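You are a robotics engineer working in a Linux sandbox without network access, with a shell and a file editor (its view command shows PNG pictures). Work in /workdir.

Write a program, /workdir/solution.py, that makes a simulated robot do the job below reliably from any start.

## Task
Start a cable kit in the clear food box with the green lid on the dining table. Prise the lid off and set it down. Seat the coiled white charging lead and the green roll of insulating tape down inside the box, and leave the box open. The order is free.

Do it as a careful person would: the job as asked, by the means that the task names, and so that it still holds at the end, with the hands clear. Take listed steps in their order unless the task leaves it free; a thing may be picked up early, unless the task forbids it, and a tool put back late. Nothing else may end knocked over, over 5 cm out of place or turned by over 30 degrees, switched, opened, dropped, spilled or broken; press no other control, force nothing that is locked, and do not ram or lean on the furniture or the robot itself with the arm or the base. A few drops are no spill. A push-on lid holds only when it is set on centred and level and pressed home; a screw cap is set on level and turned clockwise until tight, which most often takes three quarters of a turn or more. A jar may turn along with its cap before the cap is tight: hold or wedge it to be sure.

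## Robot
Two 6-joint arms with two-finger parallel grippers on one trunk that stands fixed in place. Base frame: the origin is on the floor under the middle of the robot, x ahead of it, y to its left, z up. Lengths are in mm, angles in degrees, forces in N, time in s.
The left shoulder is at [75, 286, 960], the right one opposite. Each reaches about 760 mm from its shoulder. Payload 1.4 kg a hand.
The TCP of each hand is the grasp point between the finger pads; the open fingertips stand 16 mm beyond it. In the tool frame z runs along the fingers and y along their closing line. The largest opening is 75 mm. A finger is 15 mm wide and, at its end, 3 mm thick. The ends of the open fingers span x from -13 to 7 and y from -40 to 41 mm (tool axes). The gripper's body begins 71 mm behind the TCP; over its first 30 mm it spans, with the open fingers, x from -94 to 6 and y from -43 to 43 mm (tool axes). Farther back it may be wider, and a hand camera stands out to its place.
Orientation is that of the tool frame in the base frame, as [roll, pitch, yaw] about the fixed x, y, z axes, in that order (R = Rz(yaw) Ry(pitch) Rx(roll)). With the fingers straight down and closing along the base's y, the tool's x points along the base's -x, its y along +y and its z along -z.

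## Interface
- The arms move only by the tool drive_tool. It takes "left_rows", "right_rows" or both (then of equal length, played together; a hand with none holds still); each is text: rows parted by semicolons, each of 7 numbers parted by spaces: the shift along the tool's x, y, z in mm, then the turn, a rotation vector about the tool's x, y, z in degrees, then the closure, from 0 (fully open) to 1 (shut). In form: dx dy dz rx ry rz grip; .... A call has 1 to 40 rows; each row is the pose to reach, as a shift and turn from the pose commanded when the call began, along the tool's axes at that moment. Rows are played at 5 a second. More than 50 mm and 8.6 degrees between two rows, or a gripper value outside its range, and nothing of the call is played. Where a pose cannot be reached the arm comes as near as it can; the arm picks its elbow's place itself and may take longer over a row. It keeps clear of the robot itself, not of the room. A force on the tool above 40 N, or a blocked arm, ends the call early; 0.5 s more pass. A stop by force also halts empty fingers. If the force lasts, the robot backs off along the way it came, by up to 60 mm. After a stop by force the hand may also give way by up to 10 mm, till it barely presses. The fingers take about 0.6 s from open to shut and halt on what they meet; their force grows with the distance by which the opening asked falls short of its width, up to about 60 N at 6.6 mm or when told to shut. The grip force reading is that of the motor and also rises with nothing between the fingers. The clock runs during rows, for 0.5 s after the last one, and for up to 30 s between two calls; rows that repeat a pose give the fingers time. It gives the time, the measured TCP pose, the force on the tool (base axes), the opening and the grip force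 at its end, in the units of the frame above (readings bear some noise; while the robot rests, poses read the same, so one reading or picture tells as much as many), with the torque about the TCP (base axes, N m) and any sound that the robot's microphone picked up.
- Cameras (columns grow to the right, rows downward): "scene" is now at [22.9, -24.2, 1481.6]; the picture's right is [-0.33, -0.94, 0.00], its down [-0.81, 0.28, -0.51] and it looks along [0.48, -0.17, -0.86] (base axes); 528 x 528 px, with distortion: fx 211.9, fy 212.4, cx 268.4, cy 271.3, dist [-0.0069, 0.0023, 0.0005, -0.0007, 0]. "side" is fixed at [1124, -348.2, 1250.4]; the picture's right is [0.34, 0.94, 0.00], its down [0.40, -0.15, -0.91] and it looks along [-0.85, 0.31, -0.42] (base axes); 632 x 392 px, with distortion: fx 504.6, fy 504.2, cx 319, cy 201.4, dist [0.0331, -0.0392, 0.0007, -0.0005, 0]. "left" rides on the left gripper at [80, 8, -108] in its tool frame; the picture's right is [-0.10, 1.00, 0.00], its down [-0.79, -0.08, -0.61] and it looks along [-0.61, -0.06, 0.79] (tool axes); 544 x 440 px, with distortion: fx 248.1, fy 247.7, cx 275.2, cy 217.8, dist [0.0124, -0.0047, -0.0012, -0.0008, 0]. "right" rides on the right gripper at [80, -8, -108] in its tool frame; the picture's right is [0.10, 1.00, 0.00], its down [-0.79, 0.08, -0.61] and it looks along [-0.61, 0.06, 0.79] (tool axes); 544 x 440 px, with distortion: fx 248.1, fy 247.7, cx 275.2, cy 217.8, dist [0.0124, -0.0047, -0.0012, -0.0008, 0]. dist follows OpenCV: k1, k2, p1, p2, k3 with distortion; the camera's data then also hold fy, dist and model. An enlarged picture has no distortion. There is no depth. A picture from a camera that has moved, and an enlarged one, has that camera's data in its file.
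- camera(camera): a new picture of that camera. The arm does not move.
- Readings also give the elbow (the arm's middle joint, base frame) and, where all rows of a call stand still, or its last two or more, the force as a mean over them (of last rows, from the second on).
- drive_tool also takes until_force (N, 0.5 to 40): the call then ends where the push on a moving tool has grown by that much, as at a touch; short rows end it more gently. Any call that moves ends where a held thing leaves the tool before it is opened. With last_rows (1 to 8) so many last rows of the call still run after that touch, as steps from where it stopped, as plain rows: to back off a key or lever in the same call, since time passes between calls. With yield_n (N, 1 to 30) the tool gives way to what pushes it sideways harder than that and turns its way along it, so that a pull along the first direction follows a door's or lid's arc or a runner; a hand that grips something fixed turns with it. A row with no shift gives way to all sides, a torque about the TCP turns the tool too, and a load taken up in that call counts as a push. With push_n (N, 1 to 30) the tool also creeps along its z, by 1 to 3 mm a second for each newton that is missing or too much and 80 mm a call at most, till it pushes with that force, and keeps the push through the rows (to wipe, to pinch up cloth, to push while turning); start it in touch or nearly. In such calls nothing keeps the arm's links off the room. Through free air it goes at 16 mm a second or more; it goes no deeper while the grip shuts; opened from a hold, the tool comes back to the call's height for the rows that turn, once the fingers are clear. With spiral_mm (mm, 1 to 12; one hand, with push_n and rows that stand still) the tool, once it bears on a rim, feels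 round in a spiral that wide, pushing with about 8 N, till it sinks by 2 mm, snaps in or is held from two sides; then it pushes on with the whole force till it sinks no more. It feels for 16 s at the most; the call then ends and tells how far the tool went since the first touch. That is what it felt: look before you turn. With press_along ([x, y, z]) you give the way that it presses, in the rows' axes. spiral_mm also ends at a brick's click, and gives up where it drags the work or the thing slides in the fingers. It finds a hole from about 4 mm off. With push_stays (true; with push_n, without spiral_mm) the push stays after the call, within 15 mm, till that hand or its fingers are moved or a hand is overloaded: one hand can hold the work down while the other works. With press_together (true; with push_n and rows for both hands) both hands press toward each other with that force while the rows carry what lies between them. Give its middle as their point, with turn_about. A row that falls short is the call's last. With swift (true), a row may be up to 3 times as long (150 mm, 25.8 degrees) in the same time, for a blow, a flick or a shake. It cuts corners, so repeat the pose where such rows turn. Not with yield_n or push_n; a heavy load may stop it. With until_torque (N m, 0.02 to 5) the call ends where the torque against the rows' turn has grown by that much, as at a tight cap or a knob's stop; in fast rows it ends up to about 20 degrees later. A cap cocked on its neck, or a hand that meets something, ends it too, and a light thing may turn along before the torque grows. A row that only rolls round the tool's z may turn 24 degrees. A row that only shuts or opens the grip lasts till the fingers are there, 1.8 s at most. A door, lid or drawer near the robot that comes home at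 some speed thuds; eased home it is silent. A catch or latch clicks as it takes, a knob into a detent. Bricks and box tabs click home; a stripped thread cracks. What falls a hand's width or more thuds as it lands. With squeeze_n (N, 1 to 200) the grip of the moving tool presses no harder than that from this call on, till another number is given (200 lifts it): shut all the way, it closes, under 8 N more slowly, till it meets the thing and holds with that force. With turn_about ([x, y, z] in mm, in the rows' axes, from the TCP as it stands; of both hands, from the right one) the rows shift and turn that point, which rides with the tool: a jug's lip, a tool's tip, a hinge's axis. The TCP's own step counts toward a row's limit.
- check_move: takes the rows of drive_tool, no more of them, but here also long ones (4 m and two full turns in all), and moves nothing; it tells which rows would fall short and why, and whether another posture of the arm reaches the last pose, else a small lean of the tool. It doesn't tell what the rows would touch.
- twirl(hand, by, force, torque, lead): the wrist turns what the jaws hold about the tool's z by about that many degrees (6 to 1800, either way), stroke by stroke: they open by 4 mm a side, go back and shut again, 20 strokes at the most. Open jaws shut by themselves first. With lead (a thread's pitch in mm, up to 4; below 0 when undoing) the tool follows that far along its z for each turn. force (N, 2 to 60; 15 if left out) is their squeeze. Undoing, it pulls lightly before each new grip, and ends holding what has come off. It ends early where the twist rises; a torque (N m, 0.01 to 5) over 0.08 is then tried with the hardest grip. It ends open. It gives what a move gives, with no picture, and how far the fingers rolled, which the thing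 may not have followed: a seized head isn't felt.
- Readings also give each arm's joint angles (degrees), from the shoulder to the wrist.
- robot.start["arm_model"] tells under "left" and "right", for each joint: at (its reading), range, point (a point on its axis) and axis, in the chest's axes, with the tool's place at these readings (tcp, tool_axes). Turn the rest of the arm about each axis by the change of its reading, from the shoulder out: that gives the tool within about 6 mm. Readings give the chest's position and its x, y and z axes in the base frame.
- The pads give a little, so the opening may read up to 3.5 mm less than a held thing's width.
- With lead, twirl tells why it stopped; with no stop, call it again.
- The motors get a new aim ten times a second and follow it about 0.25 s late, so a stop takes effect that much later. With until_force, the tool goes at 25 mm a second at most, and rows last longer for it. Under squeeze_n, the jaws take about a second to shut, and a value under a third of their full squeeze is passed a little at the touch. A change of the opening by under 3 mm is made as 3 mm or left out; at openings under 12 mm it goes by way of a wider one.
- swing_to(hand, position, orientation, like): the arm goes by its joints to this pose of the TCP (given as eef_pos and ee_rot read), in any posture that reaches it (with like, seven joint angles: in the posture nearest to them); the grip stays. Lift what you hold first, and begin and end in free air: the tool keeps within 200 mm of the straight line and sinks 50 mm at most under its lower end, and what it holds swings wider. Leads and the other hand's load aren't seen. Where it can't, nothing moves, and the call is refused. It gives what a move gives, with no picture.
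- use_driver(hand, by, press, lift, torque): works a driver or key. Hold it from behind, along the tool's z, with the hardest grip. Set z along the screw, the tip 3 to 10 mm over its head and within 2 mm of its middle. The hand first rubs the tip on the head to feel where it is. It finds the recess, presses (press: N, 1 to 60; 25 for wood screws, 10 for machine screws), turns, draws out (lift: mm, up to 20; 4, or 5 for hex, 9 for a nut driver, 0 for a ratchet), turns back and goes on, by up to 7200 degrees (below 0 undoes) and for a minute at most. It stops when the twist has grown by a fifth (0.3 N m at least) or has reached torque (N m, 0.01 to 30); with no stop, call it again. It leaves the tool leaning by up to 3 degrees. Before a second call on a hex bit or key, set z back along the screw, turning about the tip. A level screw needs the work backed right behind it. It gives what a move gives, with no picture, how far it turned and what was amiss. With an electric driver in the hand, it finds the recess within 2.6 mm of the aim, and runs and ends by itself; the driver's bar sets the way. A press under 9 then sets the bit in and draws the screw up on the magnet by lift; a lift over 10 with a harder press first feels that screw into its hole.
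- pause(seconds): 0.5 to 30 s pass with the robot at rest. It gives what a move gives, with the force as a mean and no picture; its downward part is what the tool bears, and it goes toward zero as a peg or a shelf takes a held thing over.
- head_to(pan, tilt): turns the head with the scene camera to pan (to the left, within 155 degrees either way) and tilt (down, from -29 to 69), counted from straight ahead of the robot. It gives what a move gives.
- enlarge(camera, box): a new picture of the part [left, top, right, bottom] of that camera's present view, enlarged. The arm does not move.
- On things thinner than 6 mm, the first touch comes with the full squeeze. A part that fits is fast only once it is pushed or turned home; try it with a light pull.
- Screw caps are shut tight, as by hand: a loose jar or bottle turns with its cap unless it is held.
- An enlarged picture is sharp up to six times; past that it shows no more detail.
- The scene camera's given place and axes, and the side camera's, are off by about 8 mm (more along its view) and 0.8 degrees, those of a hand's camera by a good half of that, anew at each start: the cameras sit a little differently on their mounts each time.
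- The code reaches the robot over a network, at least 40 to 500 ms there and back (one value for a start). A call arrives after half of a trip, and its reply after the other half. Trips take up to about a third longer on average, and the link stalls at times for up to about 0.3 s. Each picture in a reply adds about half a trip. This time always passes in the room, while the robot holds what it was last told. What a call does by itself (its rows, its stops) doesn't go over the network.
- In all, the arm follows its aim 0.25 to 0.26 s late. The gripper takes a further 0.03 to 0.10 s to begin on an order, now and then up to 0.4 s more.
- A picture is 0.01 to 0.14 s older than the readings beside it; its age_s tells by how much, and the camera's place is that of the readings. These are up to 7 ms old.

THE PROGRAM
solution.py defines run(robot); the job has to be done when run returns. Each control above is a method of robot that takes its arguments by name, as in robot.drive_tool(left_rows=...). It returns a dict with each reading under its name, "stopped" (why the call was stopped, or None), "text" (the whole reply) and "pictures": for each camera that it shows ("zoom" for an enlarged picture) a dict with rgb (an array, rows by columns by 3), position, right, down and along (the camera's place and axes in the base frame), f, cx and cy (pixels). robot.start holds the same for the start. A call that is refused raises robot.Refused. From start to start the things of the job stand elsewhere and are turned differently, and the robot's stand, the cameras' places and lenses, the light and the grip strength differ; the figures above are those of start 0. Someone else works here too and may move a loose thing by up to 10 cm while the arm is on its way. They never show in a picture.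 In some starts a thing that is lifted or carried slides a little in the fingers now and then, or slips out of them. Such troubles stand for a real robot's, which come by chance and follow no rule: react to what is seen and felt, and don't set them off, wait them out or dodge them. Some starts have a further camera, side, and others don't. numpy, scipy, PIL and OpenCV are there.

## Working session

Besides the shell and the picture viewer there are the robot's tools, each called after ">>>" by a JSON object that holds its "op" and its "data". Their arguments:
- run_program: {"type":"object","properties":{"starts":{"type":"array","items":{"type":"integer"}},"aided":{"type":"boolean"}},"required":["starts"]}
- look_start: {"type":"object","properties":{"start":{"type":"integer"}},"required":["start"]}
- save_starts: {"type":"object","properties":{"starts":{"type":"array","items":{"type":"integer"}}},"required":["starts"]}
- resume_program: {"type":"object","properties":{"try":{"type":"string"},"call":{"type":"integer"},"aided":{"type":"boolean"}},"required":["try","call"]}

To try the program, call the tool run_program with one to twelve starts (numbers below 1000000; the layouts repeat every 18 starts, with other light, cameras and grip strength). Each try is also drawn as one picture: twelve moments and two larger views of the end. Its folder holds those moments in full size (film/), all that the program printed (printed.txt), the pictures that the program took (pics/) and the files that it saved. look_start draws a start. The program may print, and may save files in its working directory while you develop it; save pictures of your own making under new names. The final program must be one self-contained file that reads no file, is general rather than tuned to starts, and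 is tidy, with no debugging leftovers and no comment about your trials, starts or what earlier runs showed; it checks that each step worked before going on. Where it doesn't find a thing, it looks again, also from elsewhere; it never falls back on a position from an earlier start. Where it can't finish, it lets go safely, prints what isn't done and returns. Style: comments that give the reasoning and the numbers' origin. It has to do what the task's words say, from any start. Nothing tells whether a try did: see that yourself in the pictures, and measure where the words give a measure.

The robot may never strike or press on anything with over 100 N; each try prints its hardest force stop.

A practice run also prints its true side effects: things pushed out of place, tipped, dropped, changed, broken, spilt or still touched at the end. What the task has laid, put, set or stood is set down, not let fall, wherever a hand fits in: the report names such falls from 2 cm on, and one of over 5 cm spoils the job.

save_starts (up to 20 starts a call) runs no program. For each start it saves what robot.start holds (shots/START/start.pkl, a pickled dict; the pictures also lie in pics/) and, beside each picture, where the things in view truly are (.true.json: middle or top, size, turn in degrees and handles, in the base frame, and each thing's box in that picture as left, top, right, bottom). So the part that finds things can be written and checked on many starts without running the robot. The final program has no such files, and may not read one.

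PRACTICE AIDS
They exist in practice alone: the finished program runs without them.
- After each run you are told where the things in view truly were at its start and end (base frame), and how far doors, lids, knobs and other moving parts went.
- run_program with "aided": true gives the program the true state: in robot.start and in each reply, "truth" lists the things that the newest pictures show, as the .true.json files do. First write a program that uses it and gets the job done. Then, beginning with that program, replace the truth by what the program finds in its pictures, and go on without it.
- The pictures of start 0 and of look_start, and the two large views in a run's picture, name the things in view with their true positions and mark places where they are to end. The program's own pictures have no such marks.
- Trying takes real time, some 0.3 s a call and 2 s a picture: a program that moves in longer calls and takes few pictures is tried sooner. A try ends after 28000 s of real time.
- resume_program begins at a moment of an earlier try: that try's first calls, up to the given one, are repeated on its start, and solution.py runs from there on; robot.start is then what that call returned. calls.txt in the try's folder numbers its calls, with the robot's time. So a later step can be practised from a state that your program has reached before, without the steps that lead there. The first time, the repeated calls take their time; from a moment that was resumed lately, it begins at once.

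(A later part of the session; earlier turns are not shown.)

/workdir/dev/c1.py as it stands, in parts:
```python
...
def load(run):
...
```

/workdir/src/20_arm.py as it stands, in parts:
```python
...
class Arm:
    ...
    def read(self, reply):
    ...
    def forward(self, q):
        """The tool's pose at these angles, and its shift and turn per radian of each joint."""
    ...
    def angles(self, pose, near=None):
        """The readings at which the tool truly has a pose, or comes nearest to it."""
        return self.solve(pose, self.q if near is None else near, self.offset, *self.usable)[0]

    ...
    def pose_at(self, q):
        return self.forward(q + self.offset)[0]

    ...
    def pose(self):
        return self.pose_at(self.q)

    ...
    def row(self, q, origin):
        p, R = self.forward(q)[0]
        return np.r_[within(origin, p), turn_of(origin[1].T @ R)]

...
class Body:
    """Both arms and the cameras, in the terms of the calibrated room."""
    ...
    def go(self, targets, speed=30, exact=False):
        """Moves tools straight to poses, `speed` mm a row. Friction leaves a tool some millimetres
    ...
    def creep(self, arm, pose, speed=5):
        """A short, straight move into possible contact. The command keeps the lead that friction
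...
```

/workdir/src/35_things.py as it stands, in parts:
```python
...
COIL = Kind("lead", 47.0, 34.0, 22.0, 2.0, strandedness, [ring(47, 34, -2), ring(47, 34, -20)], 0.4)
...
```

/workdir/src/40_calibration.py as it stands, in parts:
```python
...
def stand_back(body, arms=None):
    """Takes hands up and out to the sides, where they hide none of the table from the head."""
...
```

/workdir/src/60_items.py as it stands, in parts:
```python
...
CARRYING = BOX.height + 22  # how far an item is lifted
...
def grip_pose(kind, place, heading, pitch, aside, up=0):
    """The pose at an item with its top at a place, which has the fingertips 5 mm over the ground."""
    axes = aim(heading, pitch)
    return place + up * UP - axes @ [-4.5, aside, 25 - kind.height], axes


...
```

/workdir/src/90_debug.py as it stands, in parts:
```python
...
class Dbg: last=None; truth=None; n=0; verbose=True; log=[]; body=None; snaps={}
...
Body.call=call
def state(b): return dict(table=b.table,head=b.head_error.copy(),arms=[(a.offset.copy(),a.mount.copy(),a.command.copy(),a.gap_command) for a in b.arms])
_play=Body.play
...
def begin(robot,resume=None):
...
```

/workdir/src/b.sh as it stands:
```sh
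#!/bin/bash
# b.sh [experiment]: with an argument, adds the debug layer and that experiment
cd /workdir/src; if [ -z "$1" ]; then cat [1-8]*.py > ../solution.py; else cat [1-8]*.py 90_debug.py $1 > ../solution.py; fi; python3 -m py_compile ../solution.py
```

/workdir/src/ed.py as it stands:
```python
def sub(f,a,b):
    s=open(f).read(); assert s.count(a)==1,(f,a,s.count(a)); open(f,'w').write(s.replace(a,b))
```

View /workdir/pics/t.png

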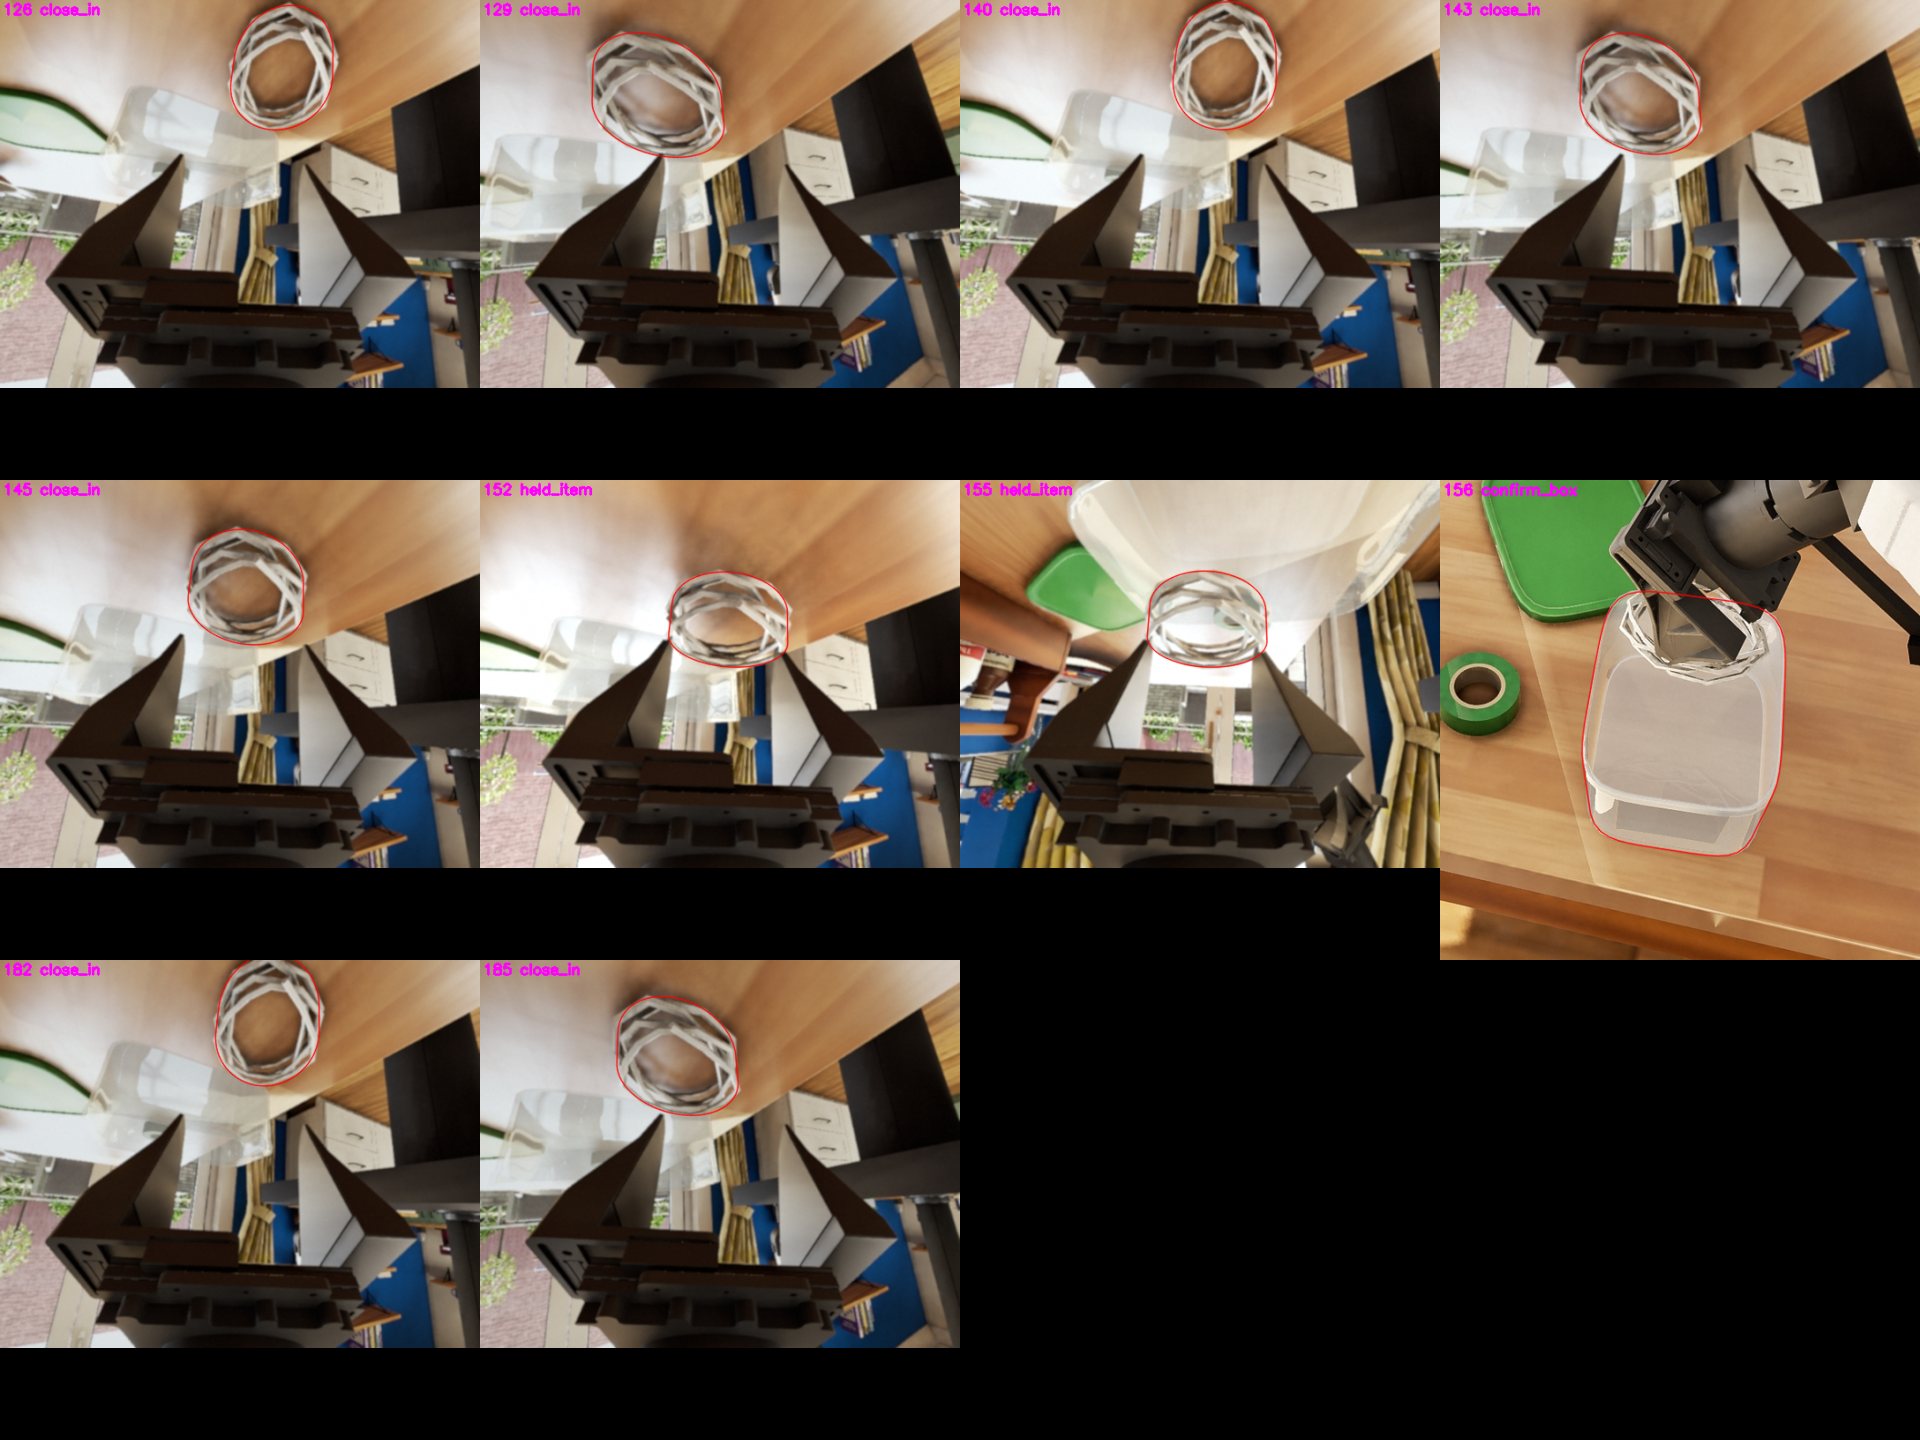

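```bash
cd /workdir; sed -n 120,160p runs/056_start5/calls.txt | cut -c1-260; cat src/x21.py; cat src/x22.py
```

```text
120 182.9 s enlarge
121 184.0 s enlarge
122 185.6 s enlarge
123 191.5 s drive_tool
124 193.7 s drive_tool
125 195.1 s drive_tool
126 195.3 s camera
127 197.6 s drive_tool
128 198.9 s drive_tool
129 199.2 s camera
130 201.8 s drive_tool
131 205.7 s drive_tool
132 206.0 s camera
133 206.5 s enlarge
134 207.0 s enlarge
135 208.1 s enlarge
136 209.5 s enlarge
137 215.1 s drive_tool
138 217.2 s drive_tool
139 218.6 s drive_tool
140 218.9 s camera
141 220.9 s drive_tool
142 222.3 s drive_tool
143 222.5 s camera
144 224.3 s drive_tool
145 224.6 s camera
146 226.3 s drive_tool
147 227.6 s drive_tool
148 229.6 s drive_tool
149 231.0 s drive_tool
150 232.6 s drive_tool
151 234.4 s drive_tool
152 234.7 s camera
153 237.4 s drive_tool
154 240.4 s drive_tool
155 240.7 s camera
156 241.3 s enlarge
157 243.2 s drive_tool
158 244.6 s drive_tool
159 246.2 s drive_tool
160 247.9 s drive_tool
# full job with tracing
def traced(name,fmt=None):
    f=globals()[name]
    def g(*a,**k):
        t=time.process_time(); s=Dbg.n
        show=lambda x: x.side if isinstance(x,Arm) else x.name if isinstance(x,Kind) else '('+' '.join(map(show,x))+')' if isinstance(x,tuple) else str(x.round()) if isinstance(x,np.ndarray) and x.ndim==1 else f'{x:.0f}' if isinstance(x,(float,int,np.floating)) else ''
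        print(f'>> [{s}]',name,*map(show,a)); r=f(*a,**k); print(f'<< [{Dbg.n}]',name,show(r),tr()); return r
    globals()[name]=g
for n in ('prise','take_lid_off','pack','slide'): traced(n)
_survey=Scene.survey
def survey(self):
    Dbg.scene=self; _survey(self); Dbg.scenes[Dbg.n]=dict(poses={k.name:p for k,p in self.poses.items()},covered=self.covered,sealed=self.sealed,nearest=self.nearest)
    print(f'[{Dbg.n}] SEEN',' '.join(f'{k.name} {p[0].round().astype(int)} {wrapped(yaw_of(p),180):.0f}' for k,p in self.poses.items()))
Scene.survey=survey; Dbg.scenes={}
_fe=fit_edges
def fit_edges(view,kind,guess,spread,reach=10):
    p,s=_fe(view,kind,guess,spread,reach); Dbg.fits.append((view.n,kind.name,guess,p,s))
    if s<0.7: print(f'   fit {view.n} {kind.name} {s:.2f}',p[0]-guess[0])
    return p,s
Dbg.fits=[]
_run=run; _Body=Body; _cm=calibrate_mounts; _cal=calibrate; _Scene=Scene
RESUME=('052_start0',156)
def run(robot):
    global Body,calibrate_mounts,calibrate,Scene
    body=begin(robot,RESUME); Dbg.verbose=True
    Body=lambda r: body
    if RESUME:
        scenes=pickle.load(open(f'/workdir/runs/{RESUME[0]}/scenes.pkl','rb'))[0]; Dbg.scenes={k:v for k,v in scenes.items() if k<=RESUME[1]}; st=scenes[min(k for k in scenes if k>=RESUME[1])]
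        calibrate_mounts=lambda *a:None; calibrate=lambda b:st['poses']['lid']
        def Scene(b,l):
            s=_Scene(b,l); s.poses={k:st['poses'][k.name] for k in (LID_KIND,BOX,COIL,TAPE)}; s.covered,s.sealed,s.nearest=st['covered'],st['sealed'],st['nearest']; return s
    try: _run(robot)
    finally: finish(); pickle.dump((Dbg.scenes,Dbg.fits),open('scenes.pkl','wb'))
MOST_STEPS=2
_creep=Body.creep
def creep(self,arm,pose,speed=5):
    r=_creep(self,arm,pose,speed); print('creep to',pose[0],'miss',arm.pose[0]-pose[0],'turn',turn_of(pose[1].T@arm.pose[1])); side(self,arm.pose[0]-arm.pose[1][:,2]*30,80); self.look(arm); return r
Body.creep=creep
def run(robot):
    body=begin(robot); Dbg.verbose=None
    keep=[]
    _l=Body.look
    def look(self,arm=None,box=None):
        v=_l(self,arm,box); keep.append(dict(n=v.n,side=arm and arm.side,rgb=cv2.imencode('.png',v.rgb)[1],matrix=v.matrix,distortion=v.distortion,focal=v.focal,given=v.given,q=getattr(v,'q',None),on_tool=getattr(v,'on_tool',None),cmd=arm and arm.command.copy(),tag=Dbg.tag)); return v
    Body.look=look
    Dbg.tag='mount'; calibrate_mounts(body,body.arms); Dbg.tag='cal'; lid=calibrate(body); Dbg.tag='extra'
    try:
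      for arm in body.arms:
        for h,p in ((-45,60),(-15,68),(15,52),(15,64),(45,68),(60,52),(75,66),(90,52),(90,64),(110,52),(90,15),(55,20)):
            h*=-arm.sign
            pose=(lid[0]+UP*80-level(h)*(30 if p>30 else 130),aim(h,p,0 if p>30 else -90*arm.sign if p==15 else -45*arm.sign))
            body.go({arm:pose},40); v=body.look(arm)
            f=_fit(v,LID,lid,[10]*3+[4]*3,arm.pose[0])
            print(arm.side,h,p,'miss %.0f'%length(arm.pose[0]-pose[0]),arm.q.round(),*((f[0][0]-lid[0],turn_of(f[0][1]@lid[1].T),len(f[1])) if f else ()))
        stand_back(body,[arm])
    finally:
        finish(); pickle.dump((keep,lid,state(body)),open('cal.pkl','wb'))
```

```bash
cd /workdir/src; python3 - <<'E'
exec(open('ed.py').read())
sub('90_debug.py',"def state(b): return dict(table=b.table,","def state(b): return dict(q=[a.q.copy() for a in b.arms],table=b.table,")
E
cat > x24.py <<'E'
def run(robot):
    body=begin(robot,('056_start5',122)); Dbg.verbose=None
    arm=body.right; P=np.array([505,-85,785.])
    def rep(t): print(t,arm.pose[0],'cmd',arm.pose_at(arm.command)[0],'lead',arm.command-arm.q,'q',arm.q.round())
    def settle(t):
        rep(t)
        for i in range(3):
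            body.play({arm:[arm.command]*2},hold=0); rep('   wait')
    body.go({arm:grip_pose(COIL,P,113,52,0,CARRYING+25)},40); settle('go')
    for up in (70,34,28):
        body.go({arm:grip_pose(COIL,P,113,52,0,up)},12); settle(f'go {up}')
    stand_back(body,[arm])
    body.go({arm:grip_pose(COIL,P,113,52,0,CARRYING+25)},40); rep('go')
    _p=Body.play
    def play(self,*a,**k): r=_p(self,*a,**k); rep('      play'); return r
    Body.play=play
    for up in (70,34,28):
        print('goal',grip_pose(COIL,P,113,52,0,up)[0])
        body.creep(arm,grip_pose(COIL,P,113,52,0,up),12)
E
./b.sh x24.py
```

```text
(no output)
```

>>> {"op": "resume_program", "data": {"try": "056_start5", "call": 122, "aided": true}}

```text
start 5: the program ran to its end; ended at 226 s after 25 calls; force stops 0; side effects: none; picture: runs/057_start5/film.png
truly, at the start (base frame, mm): food box middle [530.0, 50.0, 795.0], turned 0.0 degrees; coiled charging lead middle [512.0, -82.0, 771.0], turned 33.0 degrees; insulating tape middle [505.0, 199.0, 769.0], turned 36.0 degrees; lid middle [530.0, 50.0, 828.0], turned 0.0 degrees
truly, at the end (base frame, mm): food box middle [528.0, 46.0, 795.0], turned 4.0 degrees; coiled charging lead middle [512.0, -82.0, 771.0], turned 33.0 degrees; food box top [528.0, 46.0, 764.0], turned 4.0 degrees; insulating tape middle [533.0, 197.0, 769.0], turned 41.0 degrees; lid middle [719.0, 166.0, 765.0], turned 29.0 degrees; salt mill middle [853.0, -44.0, 810.0], turned -90.0 degrees; salt mill top middle [853.0, -44.0, 881.0], turned to 0.0 degrees (shut 0.0, open 360.0); mill tray middle [898.0, -38.0, 767.0], turned -82.0 degrees; wallet flap middle [922.0, -155.0, 780.0], turned to -0.0 degrees (shut 0.0, open 175.0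); chilli sauce bottle middle [903.0, 68.0, 829.0], turned -30.0 degrees; wallet middle [922.0, -155.0, 766.0], turned -86.0 degrees; lid middle [903.0, 68.0, 886.0], turned -30.0 degrees; pepper mill middle [942.0, -32.0, 810.0], turned -90.0 degrees; pepper mill top middle [942.0, -32.0, 881.0], turned to 0.0 degrees (shut 0.0, open 360.0)
truly, parts that move: salt mill top turns from 0 (shut) to 360 (open) degrees: 0 at the start, 0 to 0 on the way, 0 at the end; pepper mill top turns from 0 (shut) to 360 (open) degrees: 0 at the start, 0 to 0 on the way, 0 at the end; wallet flap turns from 0 (shut) to 175 (open) degrees: -0 at the start, -0 to -0 on the way, -0 at the end
.  900.6] lead [ 0.1  0.3  1.3  6.3 -0.2 -0.1] q [ 18.  59.  34.  79.  51. -98.]
go 70 [504.2 -91.9 849.2] cmd [507.1 -90.  854.6] lead [ 0.  -0.2 -0.9  0.2 -0.3 -0.3] q [ 18.  60.  45.  77.  51. -98.]
   wait [504.2 -91.9 849.2] cmd [507.1 -90.  854.6] lead [ 0.  -0.2 -0.9  0.2 -0.3 -0.3] q [ 18.  60.  45.  77.  51. -98.]
   wait [504.2 -91.9 849.2] cmd [507.1 -90.  854.6] lead [ 0.  -0.2 -0.9  0.2 -0.3 -0.3] q [ 18.  60.  45.  77.  51. -98.]
   wait [504.1 -91.9 849.3] cmd [507.1 -90.  854.6] lead [ 0.  -0.1 -0.9  0.2 -0.3 -0.3] q [ 18.  60.  45.  77.  51. -98.]
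go 34 [507.8 -90.5 819.9] cmd [507.1 -90.  818.6] lead [-0.   0.3 -0.2  0.2 -0.3 -0.2] q [ 18.  61.  51.  69.  51. -98.]
   wait [507.5 -90.7 819.7] cmd [507.1 -90.  818.6] lead [ 0.   0.3 -0.3  0.2 -0.2 -0.2] q [ 18.  61.  51.  69.  51. -98.]
   wait [507.4 -90.7 819.7] cmd [507.1 -90.  818.6] lead [ 0.   0.3 -0.3  0.2 -0.2 -0.2] q [ 18.  61.  51.  69.  51. -98.]
   wait [507.4 -90.7 819.7] cmd [507.1 -90.  818.6] lead [ 0.   0.3 -0.3  0.2 -0.2 -0.2] q [ 18.  61.  51.  69.  51. -98.]
go 28 [506.3 -91.3 813.8] cmd [507.1 -90.  812.6] lead [ 0.   0.5 -0.7  0.2 -0.2 -0.2] q [ 18.  61.  52.  68.  51. -98.]
   wait [506.3 -91.3 813.8] cmd [507.1 -90.  812.6] lead [ 0.   0.5 -0.7  0.2 -0.2 -0.2] q [ 18.  61.  52.  68.  51. -98.]
   wait [506.3 -91.3 813.8] cmd [507.1 -90.  812.6] lead [ 0.   0.5 -0.7  0.2 -0.2 -0.2] q [ 18.  61.  52.  68.  51. -98.]
   wait [506.3 -91.3 813.8] cmd [507.1 -90.  812.6] lead [ 0.   0.5 -0.7  0.2 -0.2 -0.2] q [ 18.  61.  52.  68.  51. -98.]
go [522.7 -85.7 905.1] cmd [507.1 -90.  900.6] lead [ 0.   1.7 -2.2  5.5 -0.2 -0.5] q [ 18.  57.  38.  80.  51. -97.]
goal [507.1 -90.  854.6]
      play [503.5 -91.4 855.8] cmd [491.7 -94.2 852. ] lead [ 0.1  0.1  0.9  1.9 -0.   0.2] q [ 18.  61.  41.  80.  51. -99.]
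      play [494.7 -93.8 843.8] cmd [495.2 -92.8 850.4] lead [ 0.1 -1.1  0.6 -0.3 -0.   0.3] q [ 18.  61.  45.  79.  51. -99.]
goal [507.1 -90.  818.6]
      play [508.1 -89.4 821.3] cmd [507.8 -88.8 825.4] lead [ 0.1 -1.   1.  -0.6 -0.1  0.4] q [ 18.  61.  50.  70.  51. -99.]
      play [506.5 -90.  820.9] cmd [506.8 -89.4 822.7] lead [ 0.  -0.8  1.1 -1.  -0.1  0.4] q [ 18.  61.  50.  70.  51. -99.]
goal [507.1 -90.  812.6]
      play [506.2 -90.2 810.4] cmd [507.4 -89.4 814.4] lead [ 0.  -0.4 -0.1  0.  -0.1  0.1] q [ 18.  61.  52.  67.  51. -98.]
      play [508.3 -89.7 815.6] cmd [508.3 -89.2 816.6] lead [ 0.   0.1 -0.3  0.3 -0.1 -0.2] q [ 18.  61.  51.  68.  51. -98.]
```

```bash
cd /workdir; head -8 runs/057_start5/printed.txt; python3 - <<'E'
import pickle,numpy as np
np.set_printoptions(precision=1,suppress=True,linewidth=170)
st,_=pickle.load(open('/workdir/runs/056_start5/state.pkl','rb'))
print(st['arm_model']['right']['range'])
E
```

```text
box [528, 46, 795] y4 t0 | coil [512, -82, 771] y33 t0 | tape [533, 197, 769] y41 t0
go [534.6 -83.4 907.3] cmd [507.1 -90.  900.6] lead [ 0.1  0.3  0.9  6.2 -0.3  0. ] q [ 18.  59.  35.  79.  51. -98.]
   wait [536.1 -82.9 909.4] cmd [507.1 -90.  900.6] lead [ 0.1  0.4  1.1  6.3 -0.2 -0. ] q [ 18.  58.  34.  79.  51. -98.]
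   wait [536.2 -82.9 909.4] cmd [507.1 -90.  900.6] lead [ 0.1  0.3  1.2  6.3 -0.2 -0. ] q [ 18.  59.  34.  79.  51. -98.]
   wait [536.2 -82.8 909.4] cmd [507.1 -90.  900.6] lead [ 0.1  0.3  1.3  6.3 -0.2 -0.1] q [ 18.  59.  34.  79.  51. -98.]
go 70 [504.2 -91.9 849.2] cmd [507.1 -90.  854.6] lead [ 0.  -0.2 -0.9  0.2 -0.3 -0.3] q [ 18.  60.  45.  77.  51. -98.]
   wait [504.2 -91.9 849.2] cmd [507.1 -90.  854.6] lead [ 0.  -0.2 -0.9  0.2 -0.3 -0.3] q [ 18.  60.  45.  77.  51. -98.]
   wait [504.2 -91.9 849.2] cmd [507.1 -90.  854.6] lead [ 0.  -0.2 -0.9  0.2 -0.3 -0.3] q [ 18.  60.  45.  77.  51. -98.]
[[-148.0, 173.0], [-88.0, 118.0], [0.0, 0.0], [2.0, 175.0], [-88.0, 88.0], [2.0, 178.0], [-118.0, 118.0]]
```

```bash
cd /workdir/src; cat > x24.py <<'E'
def run(robot):
    body=begin(robot,('056_start5',122)); Dbg.verbose=None
    arm=body.right; P=np.array([505,-85,785.])
    def chk(q):
        o=arm.forward(arm.command)[0]
        r=robot.check_move(right_rows=' '.join(f'{v:.2f}' for v in [*arm.row(q,o),0]))
        print(q.round(),{k:v for k,v in r.items() if k not in('pictures',)})
    q=arm.angles(grip_pose(COIL,P,113,52,0,CARRYING+25))
    chk(q)
    body.go({arm:grip_pose(COIL,P,113,52,0,CARRYING+25)},40); print(Dbg.last['text'])
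    for j4 in (75,85):
      for j5 in (30,51,90,130):
        for j6 in (-110,-60,0,60,110):
            o=arm.forward(arm.command)[0]; qq=np.array([18,40,60,j4,j5,j6],float)
            r=robot.check_move(right_rows=' '.join(f'{v:.2f}' for v in [*arm.row(qq,o),0])); print(qq,r['text'][:200].replace('\n',' '))
E
./b.sh x24.py; cat ../runs/056_start15/printed.txt | cut -c1-200
```

```text
box [580, -50, 795] y0 t0 | lid [580, -50, 828] y0 t0 | coil [670, -256, 771] y-110 t0 | tape [631, 92, 769] y151 t0
adjust 13 [583.8 -45.7 834.3] 0.0 worst 1.58 [-2.1  0.6 -0.   1.1 -2.6  2. ] [-0.6 -0.1  0.7 -1.1 -2.  -1.1] [ 0.3 -6.3 -1.3  1.3 -0.1  0.3] [-3.9 -4.8  1.9] [-1.1  1.3  3.9] 1.4s
[34] SEEN lid [583 -46 834] 0 box [583 -46 830] 0 lead [ 674 -251  783] -30 tape [636  96 780] 1
>> [34] prise  ([583. -46. 834.] ) left (51 19)
[56] l [526.6  20.7 819.2] F[-2 15  0] g24 ; r [ 563.6 -125.3  817.8] F[ -3 -14   3] g66  pop box [582, -52, 796] y4 t1 | lid [582, -52, 833] y3 t3
<< [59] prise 1 
[65] SEEN lid [582 -47 834] 3 box [582 -47 830] 3 lead [ 674 -251  783] -30 tape [636  96 780] 1
>> [65] take_lid_off 
<< [91] take_lid_off  
   fit 96 box 0.43 [-4.  -3.2 -0. ]
[98] SEEN lid [ 604 -357  770] -46 box [582 -39 830] 2 lead [ 674 -251  783] -30 tape [636  96 780] 1
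>> [98] pack  lead (27 right [618. -33. 787.] [618. -33. 787.] 30 60 0) -30 52
<< [131] pack  
[138] SEEN lid [ 604 -357  770] -46 box [584 -38 830] 2 lead [619 -34 787] 38 tape [636  96 780] 1
>> [138] pack  tape (32 left [549. -23. 784.] [537. -15. 784.] 15 60 22) -15 60
Looking again: a finger came down on the tape.
   fit 157 box 0.42 [-5.8 -4.6  0. ]
[159] SEEN lid [ 604 -357  770] -46 box [584 -38 830] 2 lead [619 -34 787] 38 tape [636  96 780] 0
>> [159] pack  tape (32 left [549. -23. 784.] [537. -15. 784.] 15 60 22) -15 60
Looking again: the tape does not pass the box's rim.
[198] SEEN lid [ 604 -357  770] -46 box [584 -38 830] 2 lead [619 -34 787] 38 tape [637  95 780] 1
>> [198] pack  tape (32 left [549. -23. 784.] [537. -15. 784.] 15 60 22) -15 60
Looking again: a finger came down on the tape.
[219] SEEN lid [ 604 -357  770] -46 box [584 -38 830] 2 lead [619 -34 787] 38 tape [637  95 780] 1
>> [219] pack  tape (32 left [549. -23. 784.] [537. -15. 784.] 15 60 22) -15 60
<< [251] pack  
[258] SEEN lid [ 604 -357  770] -46 box [579 -34 830] 1 lead [616 -31 787] 39 tape [539 -15 784] 1
The lid is off, and the lead and the tape lie in the open box.
```

>>> {"op": "resume_program", "data": {"try": "056_start5", "call": 122, "aided": true}}

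```text
start 5: the program ran to its end; ended at 201 s after 42 calls; force stops 0; side effects: none; picture: runs/058_start5/film.png
truly, at the start (base frame, mm): food box middle [530.0, 50.0, 795.0], turned 0.0 degrees; coiled charging lead middle [512.0, -82.0, 771.0], turned 33.0 degrees; insulating tape middle [505.0, 199.0, 769.0], turned 36.0 degrees; lid middle [530.0, 50.0, 828.0], turned 0.0 degrees
truly, at the end (base frame, mm): food box middle [528.0, 46.0, 795.0], turned 4.0 degrees; coiled charging lead middle [512.0, -82.0, 771.0], turned 33.0 degrees; food box top [528.0, 46.0, 764.0], turned 4.0 degrees; insulating tape middle [533.0, 197.0, 769.0], turned 41.0 degrees; salt mill top middle [853.0, -44.0, 881.0], turned to 0.0 degrees (shut 0.0, open 360.0); salt mill middle [853.0, -44.0, 810.0], turned -90.0 degrees; lid middle [719.0, 166.0, 765.0], turned 29.0 degrees; mill tray middle [898.0, -38.0, 767.0], turned -82.0 degrees; lid middle [903.0, 68.0, 886.0], turned -30.0 degrees; chilli sauce bottle middle [903.0, 68.0, 829.0], turned -30.0 degrees; pepper mill top middle [942.0, -32.0, 881.0], turned to 0.0 degrees (shut 0.0, open 360.0); wallet flap middle [922.0, -155.0, 780.0], turned to -0.0 degrees (shut 0.0, open 175.0); wallet middle [922.0, -155.0, 766.0], turned -86.0 degrees; pepper mill middle [942.0, -32.0, 810.0], turned -90.0 degrees; lid middle [902.0, 153.0, 921.0], turned -40.0 degrees; mayonnaise bottle middle [902.0, 153.0, 847.0], turned -40.0 degrees
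truly, parts that move: salt mill top turns from 0 (shut) to 360 (open) degrees: 0 at the start, 0 to 0 on the way, 0 at the end; pepper mill top turns from 0 (shut) to 360 (open) degrees: 0 at the start, 0 to 0 on the way, 0 at the end; wallet flap turns from 0 (shut) to 175 (open) degrees: -0 at the start, -0 to -0 on the way, -0 at the end
156.0 mm and 157.0 degrees; another posture of the arm reaches the last pose)
[  18.   40.   60.   85.   30. -110.] every row is in reach
[ 18.  40.  60.  85.  30. -60.] right hand would fall short: row 1 (row 1: joint 4 at its end (1 is at the shoulder); short by 81.0 mm and 28.0 degrees; another posture of the arm reaches the last pose)
[18. 40. 60. 85. 30.  0.] right hand would fall short: row 1 (row 1: joint 4 at its end (1 is at the shoulder); short by 174.0 mm and 99.0 degrees; another posture of the arm reaches the last pose)
[18. 40. 60. 85. 30. 60.] right hand would fall short: row 1 (row 1: joint 4 at its end (1 is at the shoulder); short by 194.0 mm and 159.0 degrees; another posture of the arm reaches the last pose)
[ 18.  40.  60.  85.  30. 110.] right hand would fall short: row 1 (row 1: joint 6 at its end (1 is at the shoulder); short by 154.0 mm and 123.0 degrees; another posture of the arm reaches the last pose)
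[  18.   40.   60.   85.   51. -110.] every row is in reach
[ 18.  40.  60.  85.  51. -60.] every row is in reach
[18. 40. 60. 85. 51.  0.] every row is in reach
[18. 40. 60. 85. 51. 60.] right hand would fall short: row 1 (row 1: joint 4 at its end (1 is at the shoulder); short by 131.0 mm and 142.0 degrees; another posture of the arm reaches the last pose)
[ 18.  40.  60.  85.  51. 110.] right hand would fall short: row 1 (row 1: joint 6 at its end (1 is at the shoulder); short by 111.0 mm and 128.0 degrees; another posture of the arm reaches the last pose)
[  18.   40.   60.   85.   90. -110.] every row is in reach
[ 18.  40.  60.  85.  90. -60.] every row is in reach
[18. 40. 60. 85. 90.  0.] every row is in reach
[18. 40. 60. 85. 90. 60.] every row is in reach
[ 18.  40.  60.  85.  90. 110.] right hand would fall short: row 1 (row 1: joint 4 at its end (1 is at the shoulder); short by 77.0 mm and 146.0 degrees; another posture of the arm reaches the last pose)
[  18.   40.   60.   85.  130. -110.] right hand would fall short: row 1 (row 1: joint 4 at its end (1 is at the shoulder); short by 227.0 mm and 76.0 degrees; another posture of the arm reaches the last pose)
[ 18.  40.  60.  85. 130. -60.] every row is in reach
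[ 18.  40.  60.  85. 130.   0.] every row is in reach
[ 18.  40.  60.  85. 130.  60.] every row is in reach
[ 18.  40.  60.  85. 130. 110.] right hand would fall short: row 1 (row 1: joint 4 at its end (1 is at the shoulder); short by 166.0 mm and 157.0 degrees; another posture of the arm reaches the last pose)
```

```bash
cd /workdir; cat runs/058_start5/printed.txt | cut -c1-420
```

```text
box [528, 46, 795] y4 t0 | coil [512, -82, 771] y33 t0 | tape [533, 197, 769] y41 t0
[ 18.  59.  36.  85.  51. -98.] {'stopped': None, 'text': 'every row is in reach', 'every row is in reach': '', 'truth': [{'name': 'food box', 'centre': [528.0, 46.0, 795.0], 'size': [176.0, 130.0, 69.0], 'yaw': 4.0, 'tilt': 0, 'foot_top_z': [760.0, 829.0]}, {'name': 'coiled charging lead', 'centre': [512.0, -82.0, 771.0], 'size': [68.0, 65.0, 22.0], 'yaw': 33.0, 'tilt': 0, 'foot_top_z': [760.0, 782.0]}, {'name': 'fo
time: 189.8
left_eef_pos: [344.1, 414.9, 989.3]
left_ee_rot: [175.7, 31.3, 145.7]
left_wrist_force: [2.3, 1.2, 0.1]
left_mean force: [2.01, 0.46, 0.88]
left_torque: [-0.02, -0.02, -0.01]
left_finger_gap: 35.5
left_grasp_force: 0.0
left_joint angles: [-29.1, -5.6, 0.0, 109.1, 57.1, 64.5, -57.8]
left_elbow: [54.9, 297.1, 1222.9]
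right_eef_pos: [536.4, -71.5, 912.3]
right_ee_rot: [-166.0, 36.9, -57.3]
right_wrist_force: [-14.2, -2.2, -4.7]
right_mean force: [-10.6, -1.54, -3.57]
right_torque: [0.19, -0.65, -0.06]
right_finger_gap: 65.9
right_grasp_force: 0.0
right_joint angles: [18.0, 57.8, 0.0, 36.7, 79.2, 51.3, -97.8]
right_elbow: [291.1, -225.2, 1100.9]
right joints allow a turn about the tool's z of: [0.0, -20.0]
chest position: [-0.1, 0.1, 960.0]
chest axes: [[1.0, 0.0, 0.0], [0.0, 1.0, 0.0], [0.0, 0.0, 1.0]]
head pan, tilt: [13.8, 46.6]
[  18.   40.   60.   75.   30. -110.] every row is in reach
[ 18.  40.  60.  75.  30. -60.] every row is in reach
[18. 40. 60. 75. 30.  0.] right hand would fall short: row 1 (row 1: joint 4 at its end (1 is at the shoulder); short by 152.0 mm and 91.0 degrees; another posture of the arm reaches the last pose)
[18. 40. 60. 75. 30. 60.] right hand would fall short: row 1 (row 1: joint 4 at its end (1 is at the shoulder); short by 183.0 mm and 152.0 degrees; another posture of the arm reaches the last pose)
[ 18.  40.  60.  75.  30. 110.] right hand would fall short: row 1 (row 1: joint 6 at its end (1 is at the shoulder); short by 151.0 mm and 130.0 degrees; another posture of the arm reaches the last pose)
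[  18.   40.   60.   75.   51. -110.] every row is in reach
[ 18.  40.  60.  75.  51. -60.] every row is in reach
[18. 40. 60. 75. 51.  0.] every row is in reach
[18. 40. 60. 75. 51. 60.] right hand would fall short: row 1 (row 1: joint 4 at its end (1 is at the shoulder); short by 113.0 mm and 137.0 degrees; another posture of the arm reaches the last pose)
[ 18.  40.  60.  75.  51. 110.] right hand would fall short: row 1 (row 1: joint 6 at its end (1 is at the shoulder); short by 103.0 mm and 133.0 degrees; another posture of the arm reaches the last pose)
[  18.   40.   60.   75.   90. -110.] every row is in reach
[ 18.  40.  60.  75.  90. -60.] every row is in reach
[18. 40. 60. 75. 90.  0.] every row is in reach
[18. 40. 60. 75. 90. 60.] every row is in reach
[ 18.  40.  60.  75.  90. 110.] right hand would fall short: row 1 (row 1: joint 4 at its end (1 is at the shoulder); short by 50.0 mm and 146.0 degrees; another posture of the arm reaches the last pose)
[  18.   40.   60.   75.  130. -110.] right hand would fall short: row 1 (row 1: joint 4 at its end (1 is at the shoulder); short by 212.0 mm and 72.0 degrees; another posture of the arm reaches the last pose)
[ 18.  40.  60.  75. 130. -60.] every row is in reach
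[ 18.  40.  60.  75. 130.   0.] every row is in reach
[ 18.  40.  60.  75. 130.  60.] every row is in reach
[ 18.  40.  60.  75. 130. 110.] right hand would fall short: row 1 (row 1: joint 4 at its end (1 is at the shoulder); short by 156.0 mm and 157.0 degrees; another posture of the arm reaches the last pose)
[  18.   40.   60.   85.   30. -110.] every row is in reach
[ 18.  40.  60.  85.  30. -60.] right hand would fall short: row 1 (row 1: joint 4 at its end (1 is at the shoulder); short by 81.0 mm and 28.0 degrees; another posture of the arm reaches the last pose)
[18. 40. 60. 85. 30.  0.] right hand would fall short: row 1 (row 1: joint 4 at its end (1 is at the shoulder); short by 174.0 mm and 99.0 degrees; another posture of the arm reaches the last pose)
[18. 40. 60. 85. 30. 60.] right hand would fall short: row 1 (row 1: joint 4 at its end (1 is at the shoulder); short by 194.0 mm and 159.0 degrees; another posture of the arm reaches the last pose)
[ 18.  40.  60.  85.  30. 110.] right hand would fall short: row 1 (row 1: joint 6 at its end (1 is at the shoulder); short by 154.0 mm and 123.0 degrees; another posture of the arm reaches the last pose)
[  18.   40.   60.   85.   51. -110.] every row is in reach
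[ 18.  40.  60.  85.  51. -60.] every row is in reach
[18. 40. 60. 85. 51.  0.] every row is in reach
[18. 40. 60. 85. 51. 60.] right hand would fall short: row 1 (row 1: joint 4 at its end (1 is at the shoulder); short by 131.0 mm and 142.0 degrees; another posture of the arm reaches the last pose)
[ 18.  40.  60.  85.  51. 110.] right hand would fall short: row 1 (row 1: joint 6 at its end (1 is at the shoulder); short by 111.0 mm and 128.0 degrees; another posture of the arm reaches the last pose)
[  18.   40.   60.   85.   90. -110.] every row is in reach
[ 18.  40.  60.  85.  90. -60.] every row is in reach
[18. 40. 60. 85. 90.  0.] every row is in reach
[18. 40. 60. 85. 90. 60.] every row is in reach
[ 18.  40.  60.  85.  90. 110.] right hand would fall short: row 1 (row 1: joint 4 at its end (1 is at the shoulder); short by 77.0 mm and 146.0 degrees; another posture of the arm reaches the last pose)
[  18.   40.   60.   85.  130. -110.] right hand would fall short: row 1 (row 1: joint 4 at its end (1 is at the shoulder); short by 227.0 mm and 76.0 degrees; another posture of the arm reaches the last pose)
[ 18.  40.  60.  85. 130. -60.] every row is in reach
[ 18.  40.  60.  85. 130.   0.] every row is in reach
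[ 18.  40.  60.  85. 130.  60.] every row is in reach
[ 18.  40.  60.  85. 130. 110.] right hand would fall short: row 1 (row 1: joint 4 at its end (1 is at the shoulder); short by 166.0 mm and 157.0 degrees; another posture of the arm reaches the last pose)
```

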